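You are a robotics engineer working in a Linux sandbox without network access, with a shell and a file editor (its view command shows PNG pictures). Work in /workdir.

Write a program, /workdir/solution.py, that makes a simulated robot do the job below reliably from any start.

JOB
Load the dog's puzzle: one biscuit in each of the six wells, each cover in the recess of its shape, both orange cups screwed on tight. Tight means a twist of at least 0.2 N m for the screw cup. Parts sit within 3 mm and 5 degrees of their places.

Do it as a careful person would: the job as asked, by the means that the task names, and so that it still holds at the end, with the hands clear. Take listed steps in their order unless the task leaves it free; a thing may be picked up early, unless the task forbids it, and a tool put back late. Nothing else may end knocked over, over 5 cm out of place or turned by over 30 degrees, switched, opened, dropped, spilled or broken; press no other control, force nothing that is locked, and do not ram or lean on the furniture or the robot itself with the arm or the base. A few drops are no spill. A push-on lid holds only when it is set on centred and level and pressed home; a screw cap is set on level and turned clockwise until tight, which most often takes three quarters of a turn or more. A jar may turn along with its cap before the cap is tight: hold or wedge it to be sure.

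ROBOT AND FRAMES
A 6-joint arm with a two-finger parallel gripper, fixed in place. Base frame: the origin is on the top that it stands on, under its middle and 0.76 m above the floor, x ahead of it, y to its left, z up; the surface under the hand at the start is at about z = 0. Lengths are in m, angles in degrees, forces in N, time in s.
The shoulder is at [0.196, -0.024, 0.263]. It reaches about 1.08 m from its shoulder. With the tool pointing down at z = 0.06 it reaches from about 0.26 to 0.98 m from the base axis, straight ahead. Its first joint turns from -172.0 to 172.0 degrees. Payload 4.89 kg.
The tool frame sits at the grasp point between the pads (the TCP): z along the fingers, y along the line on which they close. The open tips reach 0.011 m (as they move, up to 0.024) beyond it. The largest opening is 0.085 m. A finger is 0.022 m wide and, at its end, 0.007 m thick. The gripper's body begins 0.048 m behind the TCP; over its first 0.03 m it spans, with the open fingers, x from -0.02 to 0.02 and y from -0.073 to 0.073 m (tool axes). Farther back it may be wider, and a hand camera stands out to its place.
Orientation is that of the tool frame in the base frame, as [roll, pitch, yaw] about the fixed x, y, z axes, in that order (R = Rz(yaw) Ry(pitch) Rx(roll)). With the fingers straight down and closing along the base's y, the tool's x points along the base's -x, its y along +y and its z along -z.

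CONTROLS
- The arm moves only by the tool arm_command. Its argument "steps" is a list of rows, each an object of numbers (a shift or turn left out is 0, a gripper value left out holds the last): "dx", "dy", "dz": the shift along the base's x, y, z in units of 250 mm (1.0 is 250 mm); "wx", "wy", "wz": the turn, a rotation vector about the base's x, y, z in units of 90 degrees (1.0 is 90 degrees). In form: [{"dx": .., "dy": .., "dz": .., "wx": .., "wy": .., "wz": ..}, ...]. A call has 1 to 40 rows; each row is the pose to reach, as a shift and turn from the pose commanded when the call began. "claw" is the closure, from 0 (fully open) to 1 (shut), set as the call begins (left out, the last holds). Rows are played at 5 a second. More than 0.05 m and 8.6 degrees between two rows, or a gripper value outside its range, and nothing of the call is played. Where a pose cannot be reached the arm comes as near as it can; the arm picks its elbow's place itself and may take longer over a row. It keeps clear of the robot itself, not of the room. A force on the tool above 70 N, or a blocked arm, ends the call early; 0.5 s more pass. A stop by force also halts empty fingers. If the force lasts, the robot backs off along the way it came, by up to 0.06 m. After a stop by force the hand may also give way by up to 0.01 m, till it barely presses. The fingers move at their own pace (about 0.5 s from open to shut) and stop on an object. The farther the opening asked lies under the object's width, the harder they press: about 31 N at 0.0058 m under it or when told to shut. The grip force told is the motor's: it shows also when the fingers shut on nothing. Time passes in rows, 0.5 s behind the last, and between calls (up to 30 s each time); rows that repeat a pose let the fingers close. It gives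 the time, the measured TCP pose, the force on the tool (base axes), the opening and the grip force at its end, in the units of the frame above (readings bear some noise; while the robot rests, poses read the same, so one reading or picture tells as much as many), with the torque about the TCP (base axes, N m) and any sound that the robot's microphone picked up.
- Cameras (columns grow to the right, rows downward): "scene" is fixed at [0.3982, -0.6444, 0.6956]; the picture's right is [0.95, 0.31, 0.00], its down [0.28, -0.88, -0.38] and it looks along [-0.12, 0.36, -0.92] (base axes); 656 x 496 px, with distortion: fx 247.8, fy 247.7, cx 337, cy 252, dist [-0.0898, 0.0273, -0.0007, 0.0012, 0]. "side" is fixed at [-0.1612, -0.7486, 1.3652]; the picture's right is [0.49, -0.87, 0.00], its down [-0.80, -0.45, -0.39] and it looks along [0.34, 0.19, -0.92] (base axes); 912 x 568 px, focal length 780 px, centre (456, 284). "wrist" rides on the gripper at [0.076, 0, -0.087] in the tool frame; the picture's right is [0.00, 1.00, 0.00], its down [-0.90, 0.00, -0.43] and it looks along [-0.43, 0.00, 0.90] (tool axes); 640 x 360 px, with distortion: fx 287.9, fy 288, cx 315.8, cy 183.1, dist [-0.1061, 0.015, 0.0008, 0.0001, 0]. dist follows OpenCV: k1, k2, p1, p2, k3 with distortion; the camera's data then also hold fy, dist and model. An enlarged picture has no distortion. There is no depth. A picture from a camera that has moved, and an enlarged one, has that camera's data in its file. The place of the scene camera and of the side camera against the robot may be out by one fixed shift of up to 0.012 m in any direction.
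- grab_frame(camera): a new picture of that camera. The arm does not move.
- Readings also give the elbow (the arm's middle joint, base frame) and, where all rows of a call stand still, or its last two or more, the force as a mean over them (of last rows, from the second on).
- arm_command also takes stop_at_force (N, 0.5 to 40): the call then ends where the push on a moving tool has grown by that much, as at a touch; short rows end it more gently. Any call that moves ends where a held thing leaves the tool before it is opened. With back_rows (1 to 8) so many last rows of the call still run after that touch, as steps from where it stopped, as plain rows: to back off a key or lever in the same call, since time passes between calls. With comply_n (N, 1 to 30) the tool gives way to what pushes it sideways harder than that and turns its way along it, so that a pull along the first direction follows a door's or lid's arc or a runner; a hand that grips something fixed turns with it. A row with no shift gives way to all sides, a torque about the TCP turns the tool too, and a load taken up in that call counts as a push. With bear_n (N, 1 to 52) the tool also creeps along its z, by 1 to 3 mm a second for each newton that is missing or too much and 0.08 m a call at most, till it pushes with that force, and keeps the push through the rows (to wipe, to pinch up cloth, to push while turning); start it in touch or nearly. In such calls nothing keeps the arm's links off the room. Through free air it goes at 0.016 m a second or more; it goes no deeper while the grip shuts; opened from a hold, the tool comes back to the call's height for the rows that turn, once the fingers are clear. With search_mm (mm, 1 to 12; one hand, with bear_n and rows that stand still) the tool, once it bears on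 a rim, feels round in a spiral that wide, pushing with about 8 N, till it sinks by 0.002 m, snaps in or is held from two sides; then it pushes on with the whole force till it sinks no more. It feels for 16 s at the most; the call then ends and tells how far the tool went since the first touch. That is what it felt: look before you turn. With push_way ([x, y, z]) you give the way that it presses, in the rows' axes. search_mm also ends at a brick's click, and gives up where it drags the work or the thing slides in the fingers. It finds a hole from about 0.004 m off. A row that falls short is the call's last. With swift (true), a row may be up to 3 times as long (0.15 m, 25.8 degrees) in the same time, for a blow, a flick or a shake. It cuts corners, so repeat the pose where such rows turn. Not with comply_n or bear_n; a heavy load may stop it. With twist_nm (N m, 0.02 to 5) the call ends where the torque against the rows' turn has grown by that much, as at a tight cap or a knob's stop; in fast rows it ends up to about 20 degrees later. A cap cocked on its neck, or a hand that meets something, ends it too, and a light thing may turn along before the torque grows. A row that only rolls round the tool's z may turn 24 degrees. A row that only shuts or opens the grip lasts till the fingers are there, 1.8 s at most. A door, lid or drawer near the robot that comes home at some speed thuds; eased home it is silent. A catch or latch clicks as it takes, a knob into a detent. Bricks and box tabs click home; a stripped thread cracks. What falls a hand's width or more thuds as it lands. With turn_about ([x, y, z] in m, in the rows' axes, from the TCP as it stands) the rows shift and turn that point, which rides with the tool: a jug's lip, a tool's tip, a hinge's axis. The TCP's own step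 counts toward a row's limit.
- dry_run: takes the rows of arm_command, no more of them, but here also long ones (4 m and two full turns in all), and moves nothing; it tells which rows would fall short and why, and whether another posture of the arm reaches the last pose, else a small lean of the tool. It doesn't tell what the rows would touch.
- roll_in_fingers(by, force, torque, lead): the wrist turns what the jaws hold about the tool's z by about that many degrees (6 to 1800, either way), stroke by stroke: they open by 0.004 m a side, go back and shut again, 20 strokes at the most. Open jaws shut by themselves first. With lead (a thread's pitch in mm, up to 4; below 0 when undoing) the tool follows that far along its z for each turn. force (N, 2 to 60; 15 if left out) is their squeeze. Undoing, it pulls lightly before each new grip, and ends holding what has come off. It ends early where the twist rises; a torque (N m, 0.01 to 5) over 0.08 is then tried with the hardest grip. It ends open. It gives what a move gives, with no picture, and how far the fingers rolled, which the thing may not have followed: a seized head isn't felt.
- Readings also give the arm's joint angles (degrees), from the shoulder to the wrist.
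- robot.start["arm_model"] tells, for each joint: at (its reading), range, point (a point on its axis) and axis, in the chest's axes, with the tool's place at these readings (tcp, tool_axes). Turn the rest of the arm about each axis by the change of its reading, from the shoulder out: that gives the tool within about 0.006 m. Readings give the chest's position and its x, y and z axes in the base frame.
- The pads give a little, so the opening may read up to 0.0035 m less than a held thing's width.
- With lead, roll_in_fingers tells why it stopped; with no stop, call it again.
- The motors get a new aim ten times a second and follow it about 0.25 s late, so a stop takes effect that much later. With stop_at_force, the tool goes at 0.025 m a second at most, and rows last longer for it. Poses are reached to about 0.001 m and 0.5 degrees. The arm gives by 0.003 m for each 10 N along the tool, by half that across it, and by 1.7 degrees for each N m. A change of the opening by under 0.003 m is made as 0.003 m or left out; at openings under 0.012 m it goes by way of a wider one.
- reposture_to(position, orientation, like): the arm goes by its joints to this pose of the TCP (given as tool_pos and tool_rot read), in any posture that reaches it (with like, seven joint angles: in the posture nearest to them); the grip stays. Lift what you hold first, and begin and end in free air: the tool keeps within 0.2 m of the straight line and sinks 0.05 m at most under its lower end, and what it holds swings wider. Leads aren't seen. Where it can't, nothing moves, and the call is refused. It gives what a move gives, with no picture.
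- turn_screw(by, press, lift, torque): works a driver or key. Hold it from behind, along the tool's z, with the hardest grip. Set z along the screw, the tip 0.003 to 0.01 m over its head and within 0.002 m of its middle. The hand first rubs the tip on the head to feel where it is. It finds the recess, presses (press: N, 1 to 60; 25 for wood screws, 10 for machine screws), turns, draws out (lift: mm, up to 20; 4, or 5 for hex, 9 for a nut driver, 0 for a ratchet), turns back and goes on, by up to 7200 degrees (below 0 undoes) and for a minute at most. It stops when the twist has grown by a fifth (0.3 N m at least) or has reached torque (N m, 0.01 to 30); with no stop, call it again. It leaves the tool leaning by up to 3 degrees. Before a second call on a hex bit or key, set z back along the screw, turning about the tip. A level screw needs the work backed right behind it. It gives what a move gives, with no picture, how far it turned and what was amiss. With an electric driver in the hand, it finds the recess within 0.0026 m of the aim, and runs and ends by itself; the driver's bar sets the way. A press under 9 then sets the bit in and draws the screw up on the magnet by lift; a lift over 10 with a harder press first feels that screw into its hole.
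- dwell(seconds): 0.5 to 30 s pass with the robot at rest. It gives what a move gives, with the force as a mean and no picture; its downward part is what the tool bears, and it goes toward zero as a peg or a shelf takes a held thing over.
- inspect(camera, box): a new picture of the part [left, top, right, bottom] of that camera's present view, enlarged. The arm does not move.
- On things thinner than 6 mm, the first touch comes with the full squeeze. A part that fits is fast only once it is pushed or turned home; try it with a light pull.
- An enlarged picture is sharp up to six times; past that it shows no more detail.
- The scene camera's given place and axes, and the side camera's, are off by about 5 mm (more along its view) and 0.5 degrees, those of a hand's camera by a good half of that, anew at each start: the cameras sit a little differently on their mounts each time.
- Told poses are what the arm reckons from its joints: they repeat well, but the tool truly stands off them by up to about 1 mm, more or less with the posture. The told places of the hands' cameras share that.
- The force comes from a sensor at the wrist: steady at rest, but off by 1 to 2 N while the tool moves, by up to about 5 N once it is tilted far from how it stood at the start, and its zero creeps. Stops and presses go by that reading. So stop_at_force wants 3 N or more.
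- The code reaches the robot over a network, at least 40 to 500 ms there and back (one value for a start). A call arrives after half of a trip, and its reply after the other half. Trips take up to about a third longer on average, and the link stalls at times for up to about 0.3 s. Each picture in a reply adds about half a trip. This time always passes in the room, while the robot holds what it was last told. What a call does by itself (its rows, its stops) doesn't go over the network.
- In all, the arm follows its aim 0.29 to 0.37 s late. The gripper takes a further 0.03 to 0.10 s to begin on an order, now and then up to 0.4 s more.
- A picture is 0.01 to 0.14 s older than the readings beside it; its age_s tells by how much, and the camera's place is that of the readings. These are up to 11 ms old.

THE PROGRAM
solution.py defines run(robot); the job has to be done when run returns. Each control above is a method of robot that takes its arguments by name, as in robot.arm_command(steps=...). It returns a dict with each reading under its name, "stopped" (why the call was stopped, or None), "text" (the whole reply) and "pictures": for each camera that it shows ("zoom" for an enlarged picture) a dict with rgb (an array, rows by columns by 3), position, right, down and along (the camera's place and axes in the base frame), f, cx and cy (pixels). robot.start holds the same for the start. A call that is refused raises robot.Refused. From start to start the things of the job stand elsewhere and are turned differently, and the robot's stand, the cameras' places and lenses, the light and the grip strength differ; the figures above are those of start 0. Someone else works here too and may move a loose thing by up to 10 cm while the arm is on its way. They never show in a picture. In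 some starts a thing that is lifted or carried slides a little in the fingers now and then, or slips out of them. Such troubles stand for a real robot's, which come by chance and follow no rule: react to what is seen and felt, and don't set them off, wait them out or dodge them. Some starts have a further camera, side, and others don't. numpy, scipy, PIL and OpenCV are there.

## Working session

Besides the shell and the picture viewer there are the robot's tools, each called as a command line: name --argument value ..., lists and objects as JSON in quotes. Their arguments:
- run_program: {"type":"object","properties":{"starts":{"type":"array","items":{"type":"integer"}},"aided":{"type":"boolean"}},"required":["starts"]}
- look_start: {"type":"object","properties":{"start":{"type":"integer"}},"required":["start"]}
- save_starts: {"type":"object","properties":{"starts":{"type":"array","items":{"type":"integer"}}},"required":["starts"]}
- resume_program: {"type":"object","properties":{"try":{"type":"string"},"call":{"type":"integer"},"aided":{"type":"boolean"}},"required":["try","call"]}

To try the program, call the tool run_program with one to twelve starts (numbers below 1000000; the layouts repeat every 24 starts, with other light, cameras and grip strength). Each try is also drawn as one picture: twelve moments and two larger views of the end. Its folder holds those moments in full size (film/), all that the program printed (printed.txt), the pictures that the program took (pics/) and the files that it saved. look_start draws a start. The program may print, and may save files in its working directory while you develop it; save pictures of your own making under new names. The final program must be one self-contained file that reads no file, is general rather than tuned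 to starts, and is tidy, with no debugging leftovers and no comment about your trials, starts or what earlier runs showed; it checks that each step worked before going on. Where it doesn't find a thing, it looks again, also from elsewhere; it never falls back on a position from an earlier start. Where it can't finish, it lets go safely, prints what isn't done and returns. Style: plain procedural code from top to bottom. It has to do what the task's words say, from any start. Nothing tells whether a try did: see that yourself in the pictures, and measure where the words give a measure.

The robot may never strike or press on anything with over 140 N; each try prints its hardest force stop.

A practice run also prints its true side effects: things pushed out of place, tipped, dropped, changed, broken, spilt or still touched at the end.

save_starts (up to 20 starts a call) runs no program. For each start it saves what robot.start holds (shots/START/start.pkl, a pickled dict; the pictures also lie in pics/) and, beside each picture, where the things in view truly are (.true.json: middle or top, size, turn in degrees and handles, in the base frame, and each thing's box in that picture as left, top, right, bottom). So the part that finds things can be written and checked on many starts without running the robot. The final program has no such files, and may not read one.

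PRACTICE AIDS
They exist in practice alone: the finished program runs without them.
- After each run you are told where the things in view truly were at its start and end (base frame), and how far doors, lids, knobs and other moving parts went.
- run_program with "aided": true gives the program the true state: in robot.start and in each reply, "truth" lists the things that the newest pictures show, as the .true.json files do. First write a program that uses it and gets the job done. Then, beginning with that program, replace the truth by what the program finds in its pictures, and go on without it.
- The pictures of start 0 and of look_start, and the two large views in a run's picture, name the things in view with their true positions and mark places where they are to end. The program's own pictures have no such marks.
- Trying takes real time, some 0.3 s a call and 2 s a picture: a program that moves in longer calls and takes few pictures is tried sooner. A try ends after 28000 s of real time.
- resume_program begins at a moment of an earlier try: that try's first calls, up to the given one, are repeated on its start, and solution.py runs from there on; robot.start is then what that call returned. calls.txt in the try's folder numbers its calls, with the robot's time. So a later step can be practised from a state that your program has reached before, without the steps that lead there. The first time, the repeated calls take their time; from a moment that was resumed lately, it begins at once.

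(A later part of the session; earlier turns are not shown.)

```bash
cd /workdir && cat src/a_geometry.py src/b_motion.py
```

```text
"""Loads the dog's puzzle: a biscuit in each well, four covers in their recesses, two cups screwed on.

Poses are 4 x 4 matrices in the base frame; a thing's pose is that of the middle of its underside.
Lengths are in metres and angles in degrees.
"""
from collections import namedtuple
from itertools import islice, product
from types import SimpleNamespace

import cv2
import numpy as np
from scipy.spatial.transform import Rotation

# What is known about the robot and the things on the table; filled in by run().
W = SimpleNamespace()

# ---------------------------------------------------------------- measures of the things

PUZZLE_TOP, NECK_TOP, LEDGE, WELL_FLOOR, WELL_RADIUS, NECK_RADIUS = 0.036, 0.048, 0.029, 0.009, 0.023, 0.0265
BOARD_TOP, BOARD_SIZES = 0.010, {"small board": (0.25, 0.20), "large board": (0.30, 0.21)}
PLATE_TOP, PLATE_RADIUS = 0.026, 0.13
WELLS = {"square": (-0.088, 0.045), "pentagon": (0.088, 0.045), "round": (-0.088, -0.045),
         "hexagon": (0.088, -0.045), "far neck": (0.0, 0.045), "near neck": (0.0, -0.045)}
NECKS = ("far neck", "near neck")
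COUNTS = {"biscuit": len(WELLS), "cup": len(NECKS)}
# Number of sides (0: a circle), apothem of the cover, apothem of the outline painted round its recess.
COVERS = {"square": (4, 0.0280, 0.0325), "pentagon": (5, 0.0280, 0.0325),
          "round": (0, 0.0300, 0.0346), "hexagon": (6, 0.0285, 0.0330)}
COVER_TOP, KNOB_TOP, KNOB_RADIUS = 0.009, 0.031, 0.0095
CUP_TOP, CUP_RADIUS, CUP_HOME, CUP_PITCH_MM = 0.023, 0.0295, 0.0365, 4
BISCUIT_TOP, LOBE_AT, LOBE_RADIUS, WAIST = 0.012, (0.0145, 0.005), 0.00575, 0.0065
# The instruction card leans back from its front edge: half width, lean, height, depth of its foot.
CARD_HALF, CARD_LEAN, CARD_TOP, CARD_FOOT = 0.21, 0.150, 0.265, 0.193


class Failed(Exception):
    """A step could not be done."""


class Missing(Failed):
    """A thing was looked for everywhere and not found."""


# ---------------------------------------------------------------- poses and solids

def shift(x=0.0, y=0.0, z=0.0):
    pose = np.eye(4)
    pose[:3, 3] = x, y, z
    return pose


def turn(x=0.0, y=0.0, z=0.0):
    """The pose turned by this rotation vector."""
    pose = np.eye(4)
    pose[:3, :3] = cv2.Rodrigues(np.radians([x, y, z]))[0]
    return pose


def inverse(pose):
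    return np.linalg.inv(pose)


def apply(pose, points):
    return np.asarray(points) @ pose[:3, :3].T + pose[:3, 3]


def unit(vectors):
    return vectors / (np.linalg.norm(vectors, axis=-1, keepdims=True) + 1e-12)


def turn_between(a, b):
    """The rotation vector, in the base's axes, that takes pose a's axes to pose b's."""
    return Rotation.from_matrix(b[:3, :3] @ a[:3, :3].T).as_rotvec(degrees=True)


def angle_between(a, b):
    return np.linalg.norm(turn_between(a, b))


def distance(a, b):
    return np.linalg.norm(a[:3, 3] - b[:3, 3])


def tilt_of(pose):
    return np.degrees(np.arccos(np.clip(pose[2, 2], -1, 1)))


def levelled(pose):
    """The pose turned the shortest way till its z points straight up."""
    axis = unit(np.cross(pose[:3, 2], [0, 0, 1]) + [1e-9, 0, 0])
    level = turn(*(axis * tilt_of(pose))) @ pose
    level[:3, 3] = pose[:3, 3]
    return level


def side_normals(sides):
    """Outward normals of a regular polygon with one side facing -y."""
    angles = np.radians(np.arange(sides) * 360 / sides - 90)
    return np.c_[np.cos(angles), np.sin(angles), np.zeros(sides)]


def prism(sides, apothem, bottom, top, at=(0.0, 0.0)):
    """A convex solid as rows (normal, offset): inside, normal . point + offset is below 0 for all rows."""
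    normals = side_normals(sides or 16)
    walls = np.c_[normals, -apothem - normals[:, :2] @ at]
    return np.vstack([walls, [0, 0, 1, -top], [0, 0, -1, bottom]])


def box(left, right, front, back, bottom, top):
    return np.c_[np.vstack([-np.eye(3), np.eye(3)]), [left, front, bottom, -right, -back, -top]]


def slab(size, top, corner):
    """A board with cut corners."""
    half = np.array(size) / 2
    reach = half.sum() * 0.7071 - 0.4142 * corner
    cuts = [[0.7071 * sx, 0.7071 * sy, 0, -reach] for sx, sy in product((-1, 1), repeat=2)]
    return np.vstack([box(-half[0], half[0], -half[1], half[1], -1, top), cuts])


def placed(pose, solids):
    back = inverse(pose)
    return [solid @ back for solid in solids]


def gap_to(solid, points):
    """A lower bound of each point's distance from the solid; negative inside."""
    return (points @ solid[:, :3].T + solid[:, 3]).max(axis=-1)


def hidden(points, eye, solids, grow=0.0):
    """Which points have one of the solids between themselves and the eye."""
    covered = np.zeros(len(points), bool)
    for solid in solids:
        start = points @ solid[:, :3].T + solid[:, 3] - grow
        rate = (eye @ solid[:, :3].T + solid[:, 3] - grow) - start
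        crossing = -start / np.where(abs(rate) < 1e-12, 1e-12, rate)
        enter = np.where(rate < 0, crossing, 0).max(axis=1)
        leave = np.where(rate >= 0, crossing, 1).min(axis=1)
        covered |= np.maximum(enter, 0) < np.minimum(leave, 1)
    return covered


def part_solids(kind):
    if kind == "cup":
        return [prism(0, CUP_RADIUS, 0, CUP_TOP - 0.002)]
    if kind == "biscuit":
        lobes = [prism(0, LOBE_RADIUS - 0.0001, 0, BISCUIT_TOP, (sx * LOBE_AT[0], sy * LOBE_AT[1]))
                 for sx, sy in product((-1, 1), repeat=2)]
        return lobes + [box(-LOBE_AT[0], LOBE_AT[0], -WAIST, WAIST, 0, BISCUIT_TOP)]
    sides, apothem, _ = COVERS[kind]
    return [prism(sides, apothem - 0.0004 * (not sides), 0, COVER_TOP), prism(0, 0.0092, 0, KNOB_TOP - 0.001)]


def prop_solid(name):
    return prism(0, PLATE_RADIUS, -1, PLATE_TOP) if name == "plate" else slab(BOARD_SIZES[name], BOARD_TOP, 0.018)


def puzzle_solids():
    necks = [prism(0, NECK_RADIUS, 0, NECK_TOP, WELLS[name]) for name in NECKS]
    return [slab((0.28, 0.195), PUZZLE_TOP, 0.022)] + necks


def card_solid():
    """The wedge that the card and its foot fill; its pose is that of the middle of its front edge."""
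    front = unit(np.array([0, -CARD_TOP, CARD_LEAN]))
    back = unit(np.array([0, CARD_TOP, CARD_FOOT - CARD_LEAN]))
    return np.vstack([box(-CARD_HALF, CARD_HALF, -0.002, CARD_FOOT, -1, CARD_TOP),
                      [*front, -0.002], [*back, -back[1] * CARD_FOOT]])


# ---------------------------------------------------------------- the arm and the hand

POINTING_DOWN = np.diag([-1.0, 1.0, -1.0, 1.0])
FULL_OPENING, HALF_FINGER = 0.085, 0.011
# What the hand carries passes at this height, over everything that can stand on the puzzle.
CARRY_HEIGHT = 0.067
CAMERA_AT = np.array([0.076, 0.0, -0.087])
STAND = [box(-0.115, 0.155, -0.215, 0.13, -1, 0.1), prism(0, 0.03, 0, 1.5, (-0.08, -0.175))]


def arm_measures(start):
    """Link lengths and offsets of the arm, from the model that the robot gives."""
    model = start["arm_model"]
    points = np.array(model["point"]) + start["chest position"]
    tcp = np.array(model["tcp"]) + start["chest position"]
    left, along = np.array(model["axis"][1]), np.array(model["tool_axes"][2])
    side = (points - points[0]) @ left
    in_plane = points - np.outer(side, left)
    tool = (tcp - points[5]) @ along
    return SimpleNamespace(
        axis=points[0], shoulder_side=side[1], wrist_side=side[5], tool=tool,
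        upper=np.linalg.norm(in_plane[3] - in_plane[1]), fore=np.linalg.norm(in_plane[4] - in_plane[3]),
        wrist=np.linalg.norm(tcp - tool * along - points[5]))


def posture_of(pose):
    """First joint, reach and height of the TCP, the tool's two leans, and the last joint."""
    wrist = pose[:3, 3] - W.arm.tool * pose[:3, 2] - W.arm.axis
    aside = np.arcsin(min(1.0, W.arm.wrist_side / np.hypot(wrist[0], wrist[1])))
    swing = np.degrees(np.arctan2(wrist[1], wrist[0]) - aside)
    back = turn(z=-swing) @ shift(*-W.arm.axis)
    lean = back @ pose @ POINTING_DOWN
    pitch, roll, spin = np.degrees([np.arctan2(lean[0, 2], lean[2, 2]), -np.arcsin(lean[1, 2]),
                                    np.arctan2(lean[1, 0], lean[1, 1])])
    return np.array([swing, lean[0, 3], pose[2, 3], pitch, roll, -spin])


def pose_of(posture):
    swing, reach, height, pitch, roll, spin = posture
    pose = turn(y=pitch) @ turn(x=roll) @ turn(z=-spin) @ POINTING_DOWN
    pose[:3, 3] = reach, W.arm.wrist_side + W.arm.tool * pose[1, 2], height
    return shift(W.arm.axis[0], W.arm.axis[1]) @ turn(z=swing) @ pose


def wrist_turn(pose):
    """How far the last joint has to turn from where it is to reach the pose."""
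    return abs(posture_of(pose)[5] - posture_of(W.tool)[5])


def arm_spheres(pose):
    """Rows (x, y, z, radius) that fill the upper arm and the forearm, or None where the pose is out of reach."""
    arm = W.arm
    swing, _, _, pitch, roll, spin = posture_of(pose)
    frame = shift(*arm.axis) @ turn(z=swing)
    hub = apply(inverse(frame), pose[:3, 3] - arm.tool * pose[:3, 2])
    bend = hub - arm.wrist * turn(y=pitch)[:3, 0]
    span = np.hypot(bend[0], bend[2])
    folded = (span ** 2 - arm.upper ** 2 - arm.fore ** 2) / (2 * arm.upper * arm.fore)
    if not (-0.93 < folded < 0.975 and bend[0] > 0.03 and abs(spin) < 171 and abs(roll) < 65):
        return None
    rise = np.arctan2(bend[2], bend[0]) + np.arccos((span ** 2 + arm.upper ** 2 - arm.fore ** 2)
                                                    / (2 * span * arm.upper))
    elbow = arm.upper * np.array([np.cos(rise), 0, np.sin(rise)])
    left = np.array([0, arm.shoulder_side, 0])
    links = [([*(0.6 * left), 0.083], [*(1.1 * left), 0.083], 4),
             ([*left, 0.07], [*(elbow / 2 + left), 0.058], 7),
             ([*(elbow / 2 + left), 0.058], [*(elbow + left), 0.07], 7),
             ([*elbow, 0.046], [bend[0], 0.005, bend[2], 0.046], 14),
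             ([bend[0], -0.02, bend[2], 0.052], [*bend, 0.052], 6),
             ([*bend, 0.052], [*hub, 0.052], 4)]
    spheres = np.vstack([np.linspace(*link) for link in links])
    spheres[:, :3] = apply(frame, spheres[:, :3])
    return spheres[:18], spheres[18:]


def tip_reach(opening):
    """How far the finger tips stand out beyond the TCP; they swing on an arc as they close."""
    return np.sqrt(0.0575 ** 2 - (opening / 2 - 0.0055) ** 2) - 0.033


def hand_spheres(opening):
    """Rows (x, y, z, radius) on the fingers and in the gripper's body, in the tool frame."""
    tip = tip_reach(opening)
    rows = [(x * (HALF_FINGER + 0.06 * up), side * (opening / 2 + out * (0.007 + 0.47 * up)), tip - up,
             0.001 + 0.08 * up)
            for side, x, out, up in product((-1, 1), (-1, -0.5, 0, 0.5, 1), (0, 1),
                                            (0, 0.005, 0.011, 0.02, 0.03, 0.04, 0.05))]
    knuckle = max(opening / 2 + 0.012, 0.042)
    rows += [(0, side * knuckle, z, 0.026) for side, z in product((-1, 0, 1), (tip - 0.068, -0.075))]
    rows += [(0, 0, -z, 0.052) for z in (0.10, 0.13, 0.16, 0.19, 0.22, 0.26)]
    rows += [(0.082, 0, -0.10, 0.034), (0.055, 0, -0.11, 0.02), (-0.045, 0, -0.12, 0.035)]
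    return np.array(rows)


def hand_solids(opening):
    """The fingers and their links as the hand camera sees them, in the tool frame."""
    tip, half = tip_reach(opening), opening / 2
    finger = np.vstack([box(-0.0125, 0.0125, half, 1, tip - 0.06, tip),
                        [0, 0.905, 0.425, -0.905 * (half + 0.008) - 0.425 * tip]])
    link = box(-0.02, 0.02, half + 0.002, max(half + 0.033, 0.064), -0.1, tip - 0.036)
    mirror = [1, -1, 1, 1]
    return [finger, link, finger * mirror, link * mirror, box(-0.02, 0.02, -0.06, 0.06, -0.1, -0.03)]


def card_solids():
    return [] if W.card is None else placed(W.card, [card_solid()])


def fixed_solids():
    """The table, the stand, the card with what stands behind it, the boards and the plate."""
    solids = [np.array([[0, 0, 1, 0]])] + STAND + card_solids()
    if W.card is not None:
        solids += placed(W.card, [box(-0.25, 0.32, CARD_FOOT, 0.45, -1, 0.19)])
    for name, pose in W.props.items():
        solids += placed(pose, [prop_solid(name)])
    return solids


def obstacles(but=None):
    solids = fixed_solids()
    if W.puzzle is not None:
        solids += placed(W.puzzle, puzzle_solids())
    for part in W.parts:
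        if part is not but and part is not W.held and part.score > 0.35:
            solids += placed(part.pose, part_solids(part.kind))
    return solids


def clearance(pose, spheres, solids):
    """The least gap between the solids and the arm with these tool-frame spheres; -1 if out of reach."""
    arm = arm_spheres(pose)
    if arm is None:
        return -1.0
    upper, fore = arm
    points, radii = np.vstack([apply(pose, spheres[:, :3]), fore[:, :3]]), np.r_[spheres[:, 3], fore[:, 3]]
    gaps = [(gap_to(solid, points) - radii).min() for solid in solids]
    return min(gaps + [(gap_to(solid, upper[:, :3]) - upper[:, 3]).min() + 0.01 for solid in card_solids()])


def moving_spheres(opening):
    """The hand together with what it holds."""
    spheres = hand_spheres(opening)
    if W.held is None:
        return spheres
    rim = apply(W.grip, EDGES[W.held.kind][::3, :3])
    return np.vstack([spheres, np.c_[rim, np.full(len(rim), 0.001)]])


# ---------------------------------------------------------------- moving

def note(reply, aim=None):
    """Keeps a reply's readings. Where the tool has reached its aim, the aim is truer than the noisy reading."""
    W.reply, W.opening = reply, reply["opening"]
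    W.reading = shift(*reply["tool_pos"])
    W.reading[:3, :3] = Rotation.from_euler("xyz", reply["tool_rot"], degrees=True).as_matrix()
    arrived = aim is not None and not reply["stopped"] and distance(aim, W.reading) < 0.002
    W.tool = aim if arrived and angle_between(aim, W.reading) < 0.7 else W.reading
    if W.held is not None and reply["grasp_force"] < 1:
        kind, W.dropped = W.held.kind, True
        let_fall()
        raise Failed(f"the {kind} slipped out of the fingers")
    if any(words in (reply["stopped"] or "") for words in ("passed its limit", "blocked")):
        raise Failed("the hand met something hard")


def forget(part):
    W.parts = [other for other in W.parts if other is not part]


def let_fall():
    """Notes that the held part has left the fingers and lies somewhere below them."""
    forget(W.held)
    W.held, W.fell_at = None, (W.tool @ W.grip)[:3, 3] * [1, 1, 0]


def rows_through(poses):
    """Rows for the robot. Past half a turn the rotation vector goes on growing rather than flip round."""
    rows, spin = [], np.zeros(3)
    for pose in poses:
        short = turn_between(W.tool, pose)
        spin = min(short, short - 360 * unit(short), key=lambda other: np.linalg.norm(other - spin))
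        values = np.r_[(pose[:3, 3] - W.tool[:3, 3]) / 0.25, spin / 90]
        rows.append(dict(zip(("dx", "dy", "dz", "wx", "wy", "wz"), values.tolist())))
    return rows


def line(start, goal, step=0.03, degrees=7.0):
    """Poses along the straight way from start (left out) to goal."""
    spin = turn_between(start, goal)
    count = int(max(1, np.ceil(distance(start, goal) / step), np.ceil(np.linalg.norm(spin) / degrees)))
    poses = []
    for share in np.arange(1, count + 1) / count:
        pose = turn(*(share * spin)) @ start
        pose[:3, 3] = start[:3, 3] + share * (goal[:3, 3] - start[:3, 3])
        poses.append(pose)
    return poses


def sweep(start, goal):
    """Poses from one posture (left out) to another, with the arm swinging about its first joint."""
    change = abs(goal - start)
    length = np.radians(change[0]) * max(start[1], goal[1]) + np.hypot(change[1], change[2]) + 0.004 * change[4]
    spin = abs(goal[0] - start[0] - goal[5] + start[5]) + change[3] + change[4]
    count = int(max(1, np.ceil(length / 0.035), np.ceil(spin / 7)))
    return [pose_of(start + (goal - start) * (index + 1) / count) for index in range(count)]


def claw_for(opening):
    return float(np.clip(1 - opening / FULL_OPENING, 0, 1))


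def follow(poses, **options):
    """Plays the poses and lets the arm settle; tells whether it was not stopped on the way."""
    poses = list(poses) + [poses[-1]] * 2
    for first in range(0, len(poses), 36):
        batch = poses[first:first + 36]
        note(W.robot.arm_command(steps=rows_through(batch), **options), batch[-1])
        if W.reply["stopped"] or "out of reach" in W.reply["text"]:
            return False
    return True


def set_opening(opening):
    note(W.robot.arm_command(steps=[{}] * 5, claw=claw_for(opening)), W.tool)


def rise(height):
    follow(line(W.tool, shift(z=height) @ W.tool, 0.015))


def feel_to(goal, force=5.0):
    """Creeps to the goal; tells whether something was touched on the way."""
    return not follow(line(W.tool, goal, 0.003, 2.0), stop_at_force=force)


def plan_route(goal, opening):
    """A clear way to the goal, as low as it can be, or None."""
    spheres, solids = moving_spheres(opening), obstacles()
    if clearance(goal, spheres, solids) < 0:
        return None
    start, end = posture_of(W.tool), posture_of(goal)
    least = min(0.004, clearance(W.tool, spheres, solids) - 0.001, clearance(goal, spheres, solids) - 0.001)
    lowest = CARRY_HEIGHT + spheres[:, 2].max()
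    routes = [[start, end]] if distance(W.tool, goal) < 0.03 or min(start[2], end[2]) > lowest else []
    for height in lowest + np.array([0, 0.02, 0.06, 0.13, 0.21, 0.29]):
        up, over = start.copy(), end.copy()
        up[2], over[2] = max(height, start[2]), max(height, end[2])
        turned, unturned = np.r_[up[:3], over[3:]], np.r_[over[:3], up[3:]]
        routes += [[start, up, over, end], [start, up, turned, over, end], [start, up, unturned, over, end]]
    for route in routes:
        poses = [pose for a, b in zip(route, route[1:]) if abs(a - b).max() > 1e-6 for pose in sweep(a, b)]
        if all(clearance(pose, spheres, solids) > least for pose in poses):
            return poses or [goal]
    return None


def robot_accepts(poses):
    """Asks the robot whether it can pass through these poses."""
    chosen = poses[::-(len(poses) // 30 + 1)][::-1]
    return "would fall short" not in W.robot.dry_run(steps=rows_through(chosen))["text"]


def travel(goal, opening=None, then=()):
    """Goes to the goal by a clear way, if there is one and the poses in `then` can be reached from it."""
    route = plan_route(goal, W.opening if opening is None else opening)
    if route is None or not robot_accepts(route + list(then)):
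        return False
    follow(route, **({} if opening is None else {"claw": claw_for(opening)}))
    return distance(W.tool, goal) < 0.005
```

```bash
cd /workdir && cat src/c_camera.py src/d_fit.py
```

```text
# ---------------------------------------------------------------- pictures

def make_view(picture):
    """A picture of the hand camera, whose steady place also tells best where the tool stands."""
    told = shift(*picture["position"])
    told[:3, :3] = np.array([picture["right"], picture["down"], picture["along"]]).T
    W.mountings.append(inverse(W.reading) @ told)
    W.tool = told @ inverse(np.mean(W.mountings, axis=0))
    smooth = cv2.GaussianBlur(picture["rgb"].astype(np.float32), (0, 0), 0.8)
    return SimpleNamespace(
        told=told, camera=told @ W.mount_error, image=np.log(smooth + 12), size=np.array(smooth.shape[1::-1]),
        focal=np.array([picture["f"], picture.get("fy", picture["f"])]), dist=picture.get("dist", np.zeros(5)),
        centre=np.array([picture["cx"], picture["cy"]]), hand=placed(W.tool, hand_solids(W.opening)))


def project(view, points):
    """Pixels of base-frame points; what lies far outside the view lands far outside the picture."""
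    local = (points - view.camera[:3, 3]) @ view.camera[:3, :3]
    depth = np.maximum(local[..., 2], 1e-6)
    x, y = local[..., 0] / depth, local[..., 1] / depth
    k1, k2, p1, p2, _ = view.dist
    r2 = np.minimum(x * x + y * y, 3.0)
    radial = 1 + k1 * r2 + k2 * r2 * r2
    bent = np.stack([x * radial + 2 * p1 * x * y + p2 * (r2 + 2 * x * x),
                     y * radial + 2 * p2 * x * y + p1 * (r2 + 2 * y * y)], axis=-1)
    return np.clip(bent * view.focal + view.centre, -9999, 9999)


def in_picture(view, pixels, margin=2):
    return ((pixels > margin) & (pixels < view.size - 1 - margin)).all(axis=-1)


def sample(image, pixels):
    return cv2.remap(image, pixels.astype(np.float32), None, cv2.INTER_LINEAR, borderMode=cv2.BORDER_REPLICATE)


def snap():
    return make_view(W.robot.grab_frame(camera="wrist")["pictures"]["wrist"])


def snap_close(point, radius):
    """An enlarged picture of the hand camera round a point."""
    lens = SimpleNamespace(**{**vars(W.lens), "camera": W.tool @ np.mean(W.mountings, axis=0) @ W.mount_error})
    middle = project(lens, point)
    half = min(lens.focal[1] * radius / np.linalg.norm(point - lens.camera[:3, 3]), lens.size[1] / 2 - 2)
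    half = half * lens.size / lens.size[1]
    middle = np.clip(middle, half, lens.size - half)
    window = [int(value) for value in np.r_[middle - half, middle + half]]
    return make_view(W.robot.inspect(camera="wrist", box=window)["pictures"]["zoom"])


def look_at(point, span, slant=(0, 0, -1), facing=None, strictness=1.0):
    """Brings the hand camera to `span` from the point, looking as nearly along `slant` as it can.

    With `facing`, the picture's downward direction is to be that one.
    """
    ray = unit(np.array([-0.26, 0, 0.97]))
    swing = np.degrees(np.arctan2(point[1] - W.arm.axis[1], point[0] - W.arm.axis[0]))
    choices = []
    for spin, pitch, roll in product(range(0, 360, 30), (-45, -30, -15, 0, 15, 30), (-30, -15, 0, 15, 30, 45)):
        pose = turn(z=swing) @ turn(y=pitch, x=roll) @ turn(z=spin) @ POINTING_DOWN
        pose[:3, 3] = point - pose[:3, :3] @ (CAMERA_AT + span * ray)
        askew = np.degrees(np.arccos(np.clip(pose[:3, :3] @ ray @ unit(np.array(slant, float)), -1, 1)))
        cost = strictness * askew + 0.3 * np.hypot(pitch, roll) + 0.06 * wrist_turn(pose)
        choices.append((cost + (0 if facing is None else 40 * (1 + pose[:3, 0] @ facing)), pose))
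    opening = W.opening if W.held else FULL_OPENING
    spheres, solids, screens = moving_spheres(opening), obstacles(), STAND + card_solids()
    clear = (pose for _, pose in sorted(choices, key=lambda choice: choice[0])
             if clearance(pose, spheres, solids) > 0.01
             and not hidden(point[None], apply(pose, CAMERA_AT), screens, -0.003))
    return any(travel(pose, None if W.held else opening) for pose in islice(clear, 8))


# ---------------------------------------------------------------- edge models
# A model has a row for each point on an edge: place (0:3), outward normal (3:6), when it shows (6),
# how far the thing's colour reaches inward (7), and which change of log colour to expect inward (8:11).

ALWAYS, FAR_SIDE, NEAR_SIDE = 0, 1, -1
ANY_CHANGE, LIGHTER, REDDER = np.zeros(3), np.full(3, 0.33), np.array([1.4, -2.2, 0.8])
TINTS = {"square": np.array([1.0, -1.4, 0.4]), "pentagon": np.array([-0.8, 0.9, -0.1]),
         "round": np.array([-0.3, 1.3, -1.0]), "hexagon": np.array([-0.7, 0.0, 0.7]),
         "cup": np.array([1.3, 0.0, -0.9]), "biscuit": np.array([-1.0, 2.4, -0.4])}
SHEET = np.hypot(CARD_LEAN, CARD_TOP)
CARD_FACE = turn(x=np.degrees(np.arctan2(CARD_TOP, CARD_LEAN)))


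def edge_rows(points, normals, height, change, shows=ALWAYS, depth=1.0):
    rows = np.tile([0, 0, height, 0, 0, 0, shows, depth, *change], (len(points), 1)).astype(float)
    rows[:, :2], rows[:, 3:5] = points, normals
    return rows


def circle(radius, count, at=(0.0, 0.0), first=0.0, last=360.0):
    angles = np.radians(first + (np.arange(count) + 0.5) / count * (last - first))
    normals = np.c_[np.cos(angles), np.sin(angles)]
    return at + radius * normals, normals


def outline(sides, apothem, at=(0.0, 0.0)):
    if not sides:
        return circle(apothem, 36, at)
    shares = np.tile(np.linspace(-0.85, 0.85, 36 // sides), sides) * np.tan(np.pi / sides)
    normals = np.repeat(side_normals(sides)[:, :2], 36 // sides, axis=0)
    return at + apothem * (normals + shares[:, None] * normals[:, ::-1] * [-1, 1]), normals


def rectangle(size, at=(0.0, 0.0)):
    points, normals = outline(4, 0.5)
    return at + points * size, normals


def biscuit_edges(rim, dot):
    quarter = np.vstack([
        edge_rows(*circle(LOBE_RADIUS, 8, LOBE_AT, -50, 155), BISCUIT_TOP, rim, depth=0.004),
        edge_rows([[x, WAIST] for x in (0.001, 0.004, 0.007)], [0, 1], BISCUIT_TOP, rim, depth=0.004)])
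    rows = [quarter * [sx, sy, 1, sx, sy, 1, 1, 1, 1, 1, 1] for sx, sy in product((-1, 1), repeat=2)]
    dots = [edge_rows(*circle(0.001, 4, (x, 0)), BISCUIT_TOP, dot, depth=0.001) for x in (-0.008, 0, 0.008)]
    return np.vstack(rows + dots)


def cover_edges(kind):
    sides, apothem, _ = COVERS[kind]
    return np.vstack([edge_rows(*outline(sides, apothem), COVER_TOP - 0.0003, TINTS[kind], FAR_SIDE, 0.008),
                      edge_rows(*outline(sides, apothem), 0.0003, TINTS[kind], NEAR_SIDE, 0.008),
                      edge_rows(*circle(KNOB_RADIUS, 24), KNOB_TOP - 0.001, -TINTS[kind], FAR_SIDE, 0.008)])


def cup_edges():
    dots = [edge_rows(*circle(0.0019, 4, at), CUP_TOP, -LIGHTER, depth=0.0019) for at in circle(0.012, 6)[0]]
    return np.vstack([edge_rows(*circle(CUP_RADIUS, 48), CUP_TOP - 0.002, TINTS["cup"], FAR_SIDE, 0.008),
                      edge_rows(*circle(CUP_RADIUS, 24), 0.0005, TINTS["cup"], NEAR_SIDE, 0.008)] + dots)


def puzzle_edges():
    painted = [edge_rows(*outline(sides, apothem, WELLS[kind]), PUZZLE_TOP, TINTS[kind], depth=0.0017)
               for kind, (sides, _, apothem) in COVERS.items()]
    mouths = [edge_rows(*circle(WELL_RADIUS, 24, WELLS[name]), NECK_TOP, -LIGHTER, NEAR_SIDE) for name in NECKS]
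    return np.vstack(painted + mouths)


def card_edges():
    sheet = edge_rows(*rectangle((2 * CARD_HALF, SHEET), (0, SHEET / 2)), 0.0, 0.6 * LIGHTER, depth=0.004)
    sheet[:, :3], sheet[:, 3:6] = apply(CARD_FACE, sheet[:, :3]), apply(CARD_FACE, sheet[:, 3:6])
    foot = edge_rows(*rectangle((2 * CARD_HALF, CARD_FOOT), (0, CARD_FOOT / 2)), 0.002, 0.6 * LIGHTER)
    return np.vstack([sheet, foot[foot[:, 1] > 0.001]])


def puzzle_sketch():
    wells = [edge_rows(*circle(0.026, 6, at), PUZZLE_TOP, -LIGHTER) for at in WELLS.values()]
    return np.vstack([edge_rows(*rectangle((0.28, 0.195)), PUZZLE_TOP, LIGHTER)] + wells)


EDGES = {"biscuit": biscuit_edges(ANY_CHANGE, -LIGHTER), "sunk biscuit": biscuit_edges(2.5 * LIGHTER, -2.5 * LIGHTER),
         "cup": cup_edges(), **{kind: cover_edges(kind) for kind in COVERS},
         "puzzle": puzzle_edges(), "puzzle sketch": puzzle_sketch(), "card": card_edges(),
         "plate": edge_rows(*circle(PLATE_RADIUS, 36), PLATE_TOP, 0.4 * TINTS["hexagon"]),
         **{name: edge_rows(*rectangle(size), BOARD_TOP, REDDER) for name, size in BOARD_SIZES.items()}}


# ---------------------------------------------------------------- fitting a model to pictures

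# Which of x, y, z and the three turns a fit may change.
FLAT, RAISED, TILTED = np.array([[1, 1, 0, 0, 0, 1], [1, 1, 1, 0, 0, 1], [1, 1, 0, 1, 1, 1]])
ROCKING, SLIDING, FREE = np.array([[1, 0, 0, 0, 1, 1], [1, 0, 1, 0, 1, 1], [1, 1, 1, 1, 1, 1]])


def pixel_size(view, points):
    return np.linalg.norm(points - view.camera[:3, 3], axis=-1) / view.focal[0]


def facing_right(edges, points, normals, view):
    """Which edge points lie on the side of the thing where they show against the background."""
    return edges[:, 6] * ((points - view.camera[:3, 3]) * normals).sum(axis=-1) >= 0


def strength(edges, change):
    """How strongly these changes of log colour (last axis) are the ones that the edges (next to last) expect."""
    return np.where(edges[:, 8:].any(axis=1), (change * edges[:, 8:]).sum(axis=-1),
                    0.6 * np.linalg.norm(change, axis=-1))


def unhidden(edges, pose, view, screens):
    points = apply(pose, edges[:, :3])
    return edges[~hidden(points, view.camera[:3, 3], view.hand + screens, 0.0005)]


def match(edges, poses, view, reach):
    """For each pose: how well the view shows the edges within `reach`, summed, and how many lie in the view."""
    points = edges[:, :3] @ poses[:, :3, :3].transpose(0, 2, 1) + poses[:, None, :3, 3]
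    normals = edges[:, 3:6] @ poses[:, :3, :3].transpose(0, 2, 1)
    reach = np.maximum(reach, 1.5 * pixel_size(view, poses[:, None, :3, 3]))
    inner = project(view, points - normals * np.minimum(reach, edges[:, 7])[..., None])
    outer = project(view, points + normals * reach[..., None])
    seen = in_picture(view, inner) & in_picture(view, outer) & facing_right(edges, points, normals, view)
    inside = sample(view.image, inner)
    shown = np.tanh(strength(edges, inside - sample(view.image, outer)) / 0.25)
    plain = ~edges[:, 8:].any(axis=1)
    if plain.any():
        unlike = inside[:, plain] - np.median(inside[:, plain], axis=1, keepdims=True)
        shown[:, plain] *= 1.3 * np.exp(-(unlike ** 2).sum(axis=-1) / 0.04) - 0.3
    return (shown * seen).sum(axis=1), seen.sum(axis=1)


def scores(models, poses, views, reach):
    """The mean match of each pose over the views; a pose that is little seen scores low."""
    results = []
    for first in range(0, len(poses), 4000):
        total, count = np.sum([match(edges, poses[first:first + 4000], view, reach)
                               for edges, view in zip(models, views) if len(edges)], axis=0)
        results.append(total / (count + 12))
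    return np.concatenate(results)


def nudged(poses, steps):
    """The poses shifted and turned (in radians) about their own places, in the base's axes."""
    moved = np.broadcast_to(poses, (len(steps), 4, 4)).copy()
    moved[:, :3, :3] = Rotation.from_rotvec(steps[:, 3:]).as_matrix() @ moved[:, :3, :3]
    moved[:, :3, 3] += steps[:, :3]
    return moved


def pose_grid(pose, half, step, yaws):
    span = np.arange(-half, half + step / 2, step)
    return nudged(pose, np.array([[x, y, 0, 0, 0, np.radians(yaw)] for x, y, yaw in product(span, span, yaws)]))


def search(model, views, poses, spread, finest, free=FLAT, screens=()):
    """Breeds the best of the poses, ever more finely; gives the winner and its score."""
    edges = EDGES[model]
    size = np.linalg.norm(edges[:, :2], axis=1).max()
    models = [edges] * len(views)
    while True:
        marks = scores(models, poses, views, spread)
        best = poses[np.argsort(-marks)[:12]]
        if spread <= finest:
            return best[0], marks.max()
        models = [unhidden(edges, best[0], view, list(screens)) for view in views]
        if not any(map(len, models)):
            return best[0], 0.0
        parents = best[np.arange(70 * free.sum()) % len(best)]
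        steps = W.random.normal(size=(len(parents), 6)) * free * spread / [1.6, 1.6, 1.6, size, size, 1.6 * size]
        poses = np.vstack([best, nudged(parents, steps)])
        spread *= 0.75


def find_edges(edges, pose, view, reach):
    """Looks across each edge point for its edge; gives the points, the planes they belong in, and weights."""
    points, normals = apply(pose, edges[:, :3]), edges[:, 3:6] @ pose[:3, :3].T
    pixel = pixel_size(view, pose[:3, 3])
    offsets = np.linspace(-1, 1, 41) * (reach + 3 * pixel)
    pixels = project(view, points + offsets[:, None, None] * normals)
    seen = in_picture(view, pixels).all(axis=0) & facing_right(edges, points, normals, view)
    colours = sample(view.image, pixels)
    lag = int(np.clip(np.ceil(1.5 * pixel / (offsets[1] - offsets[0])), 2, 10))
    slopes = strength(edges, colours[:-2 * lag] - colours[2 * lag:])
    offsets = offsets[lag:-lag, None]
    peak = (slopes * (1 - 0.5 * (offsets / offsets[-1]) ** 2)).argmax(axis=0)
    top = slopes[peak, np.arange(len(edges))]
    near = np.maximum(slopes - 0.6 * top, 0) * (abs(np.arange(len(offsets))[:, None] - peak) <= 2 * lag) + 1e-9
    found = points + normals * ((near * offsets).sum(axis=0) / near.sum(axis=0))[:, None]
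    planes = unit(np.cross(np.cross(pose[:3, 2], normals), found - view.camera[:3, 3]))
    gaps = ((found - points) * planes).sum(axis=1)
    return points[seen], planes[seen], gaps[seen], np.clip(top / 0.15 - 0.25, 0, 1)[seen]


def refine(model, views, pose, reach, free=FLAT, screens=(), calibrate=False):
    """Moves the pose till its edges lie on those in the views; gives it and the share of edges that do.

    With `calibrate`, the hand camera's mounting error is solved for as well.
    """
    for reach in reach * np.array([1, 1, 0.6, 0.4, 0.25, 0.15, 0.15]):
        rows, wanted, hits = [np.zeros((0, 12))], [np.zeros(0)], [np.zeros(12)]
        for view in views:
            edges = unhidden(EDGES[model], pose, view, list(screens))
            if len(edges):
                points, planes, gaps, trust = find_edges(edges, pose, view, reach)
                noise = 0.0002 + 0.5 * pixel_size(view, pose[:3, 3])
                weights = np.sqrt(trust / (1 + (gaps / (noise + 0.3 * reach)) ** 2) ** 2) / noise
                eye, axes = view.camera[:3, 3], view.camera[:3, :3]
                rows.append(weights[:, None] * np.c_[planes, np.cross(points - pose[:3, 3], planes),
                                                     -planes @ axes, -np.cross(points - eye, planes) @ axes])
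                wanted.append(weights * gaps)
                hits.append((trust > 0.2) & (abs(gaps) < 2 * noise))
        rows = np.vstack(rows) * np.r_[free, [calibrate] * 6]
        stiffness = np.repeat([300, 10, 600, 700], 3) ** 2
        mounting = np.r_[np.zeros(6), W.mount_error[:3, 3], np.radians(turn_between(np.eye(4), W.mount_error))]
        step = np.linalg.solve(rows.T @ rows + np.diag(stiffness),
                               rows.T @ np.concatenate(wanted) - stiffness * mounting)
        pose = nudged(pose, step[None, :6])[0]
        if calibrate:
            W.mount_error = W.mount_error @ nudged(np.eye(4), step[None, 6:])[0]
            for view in views:
                view.camera = view.told @ W.mount_error
    return pose, np.concatenate(hits).mean()
```

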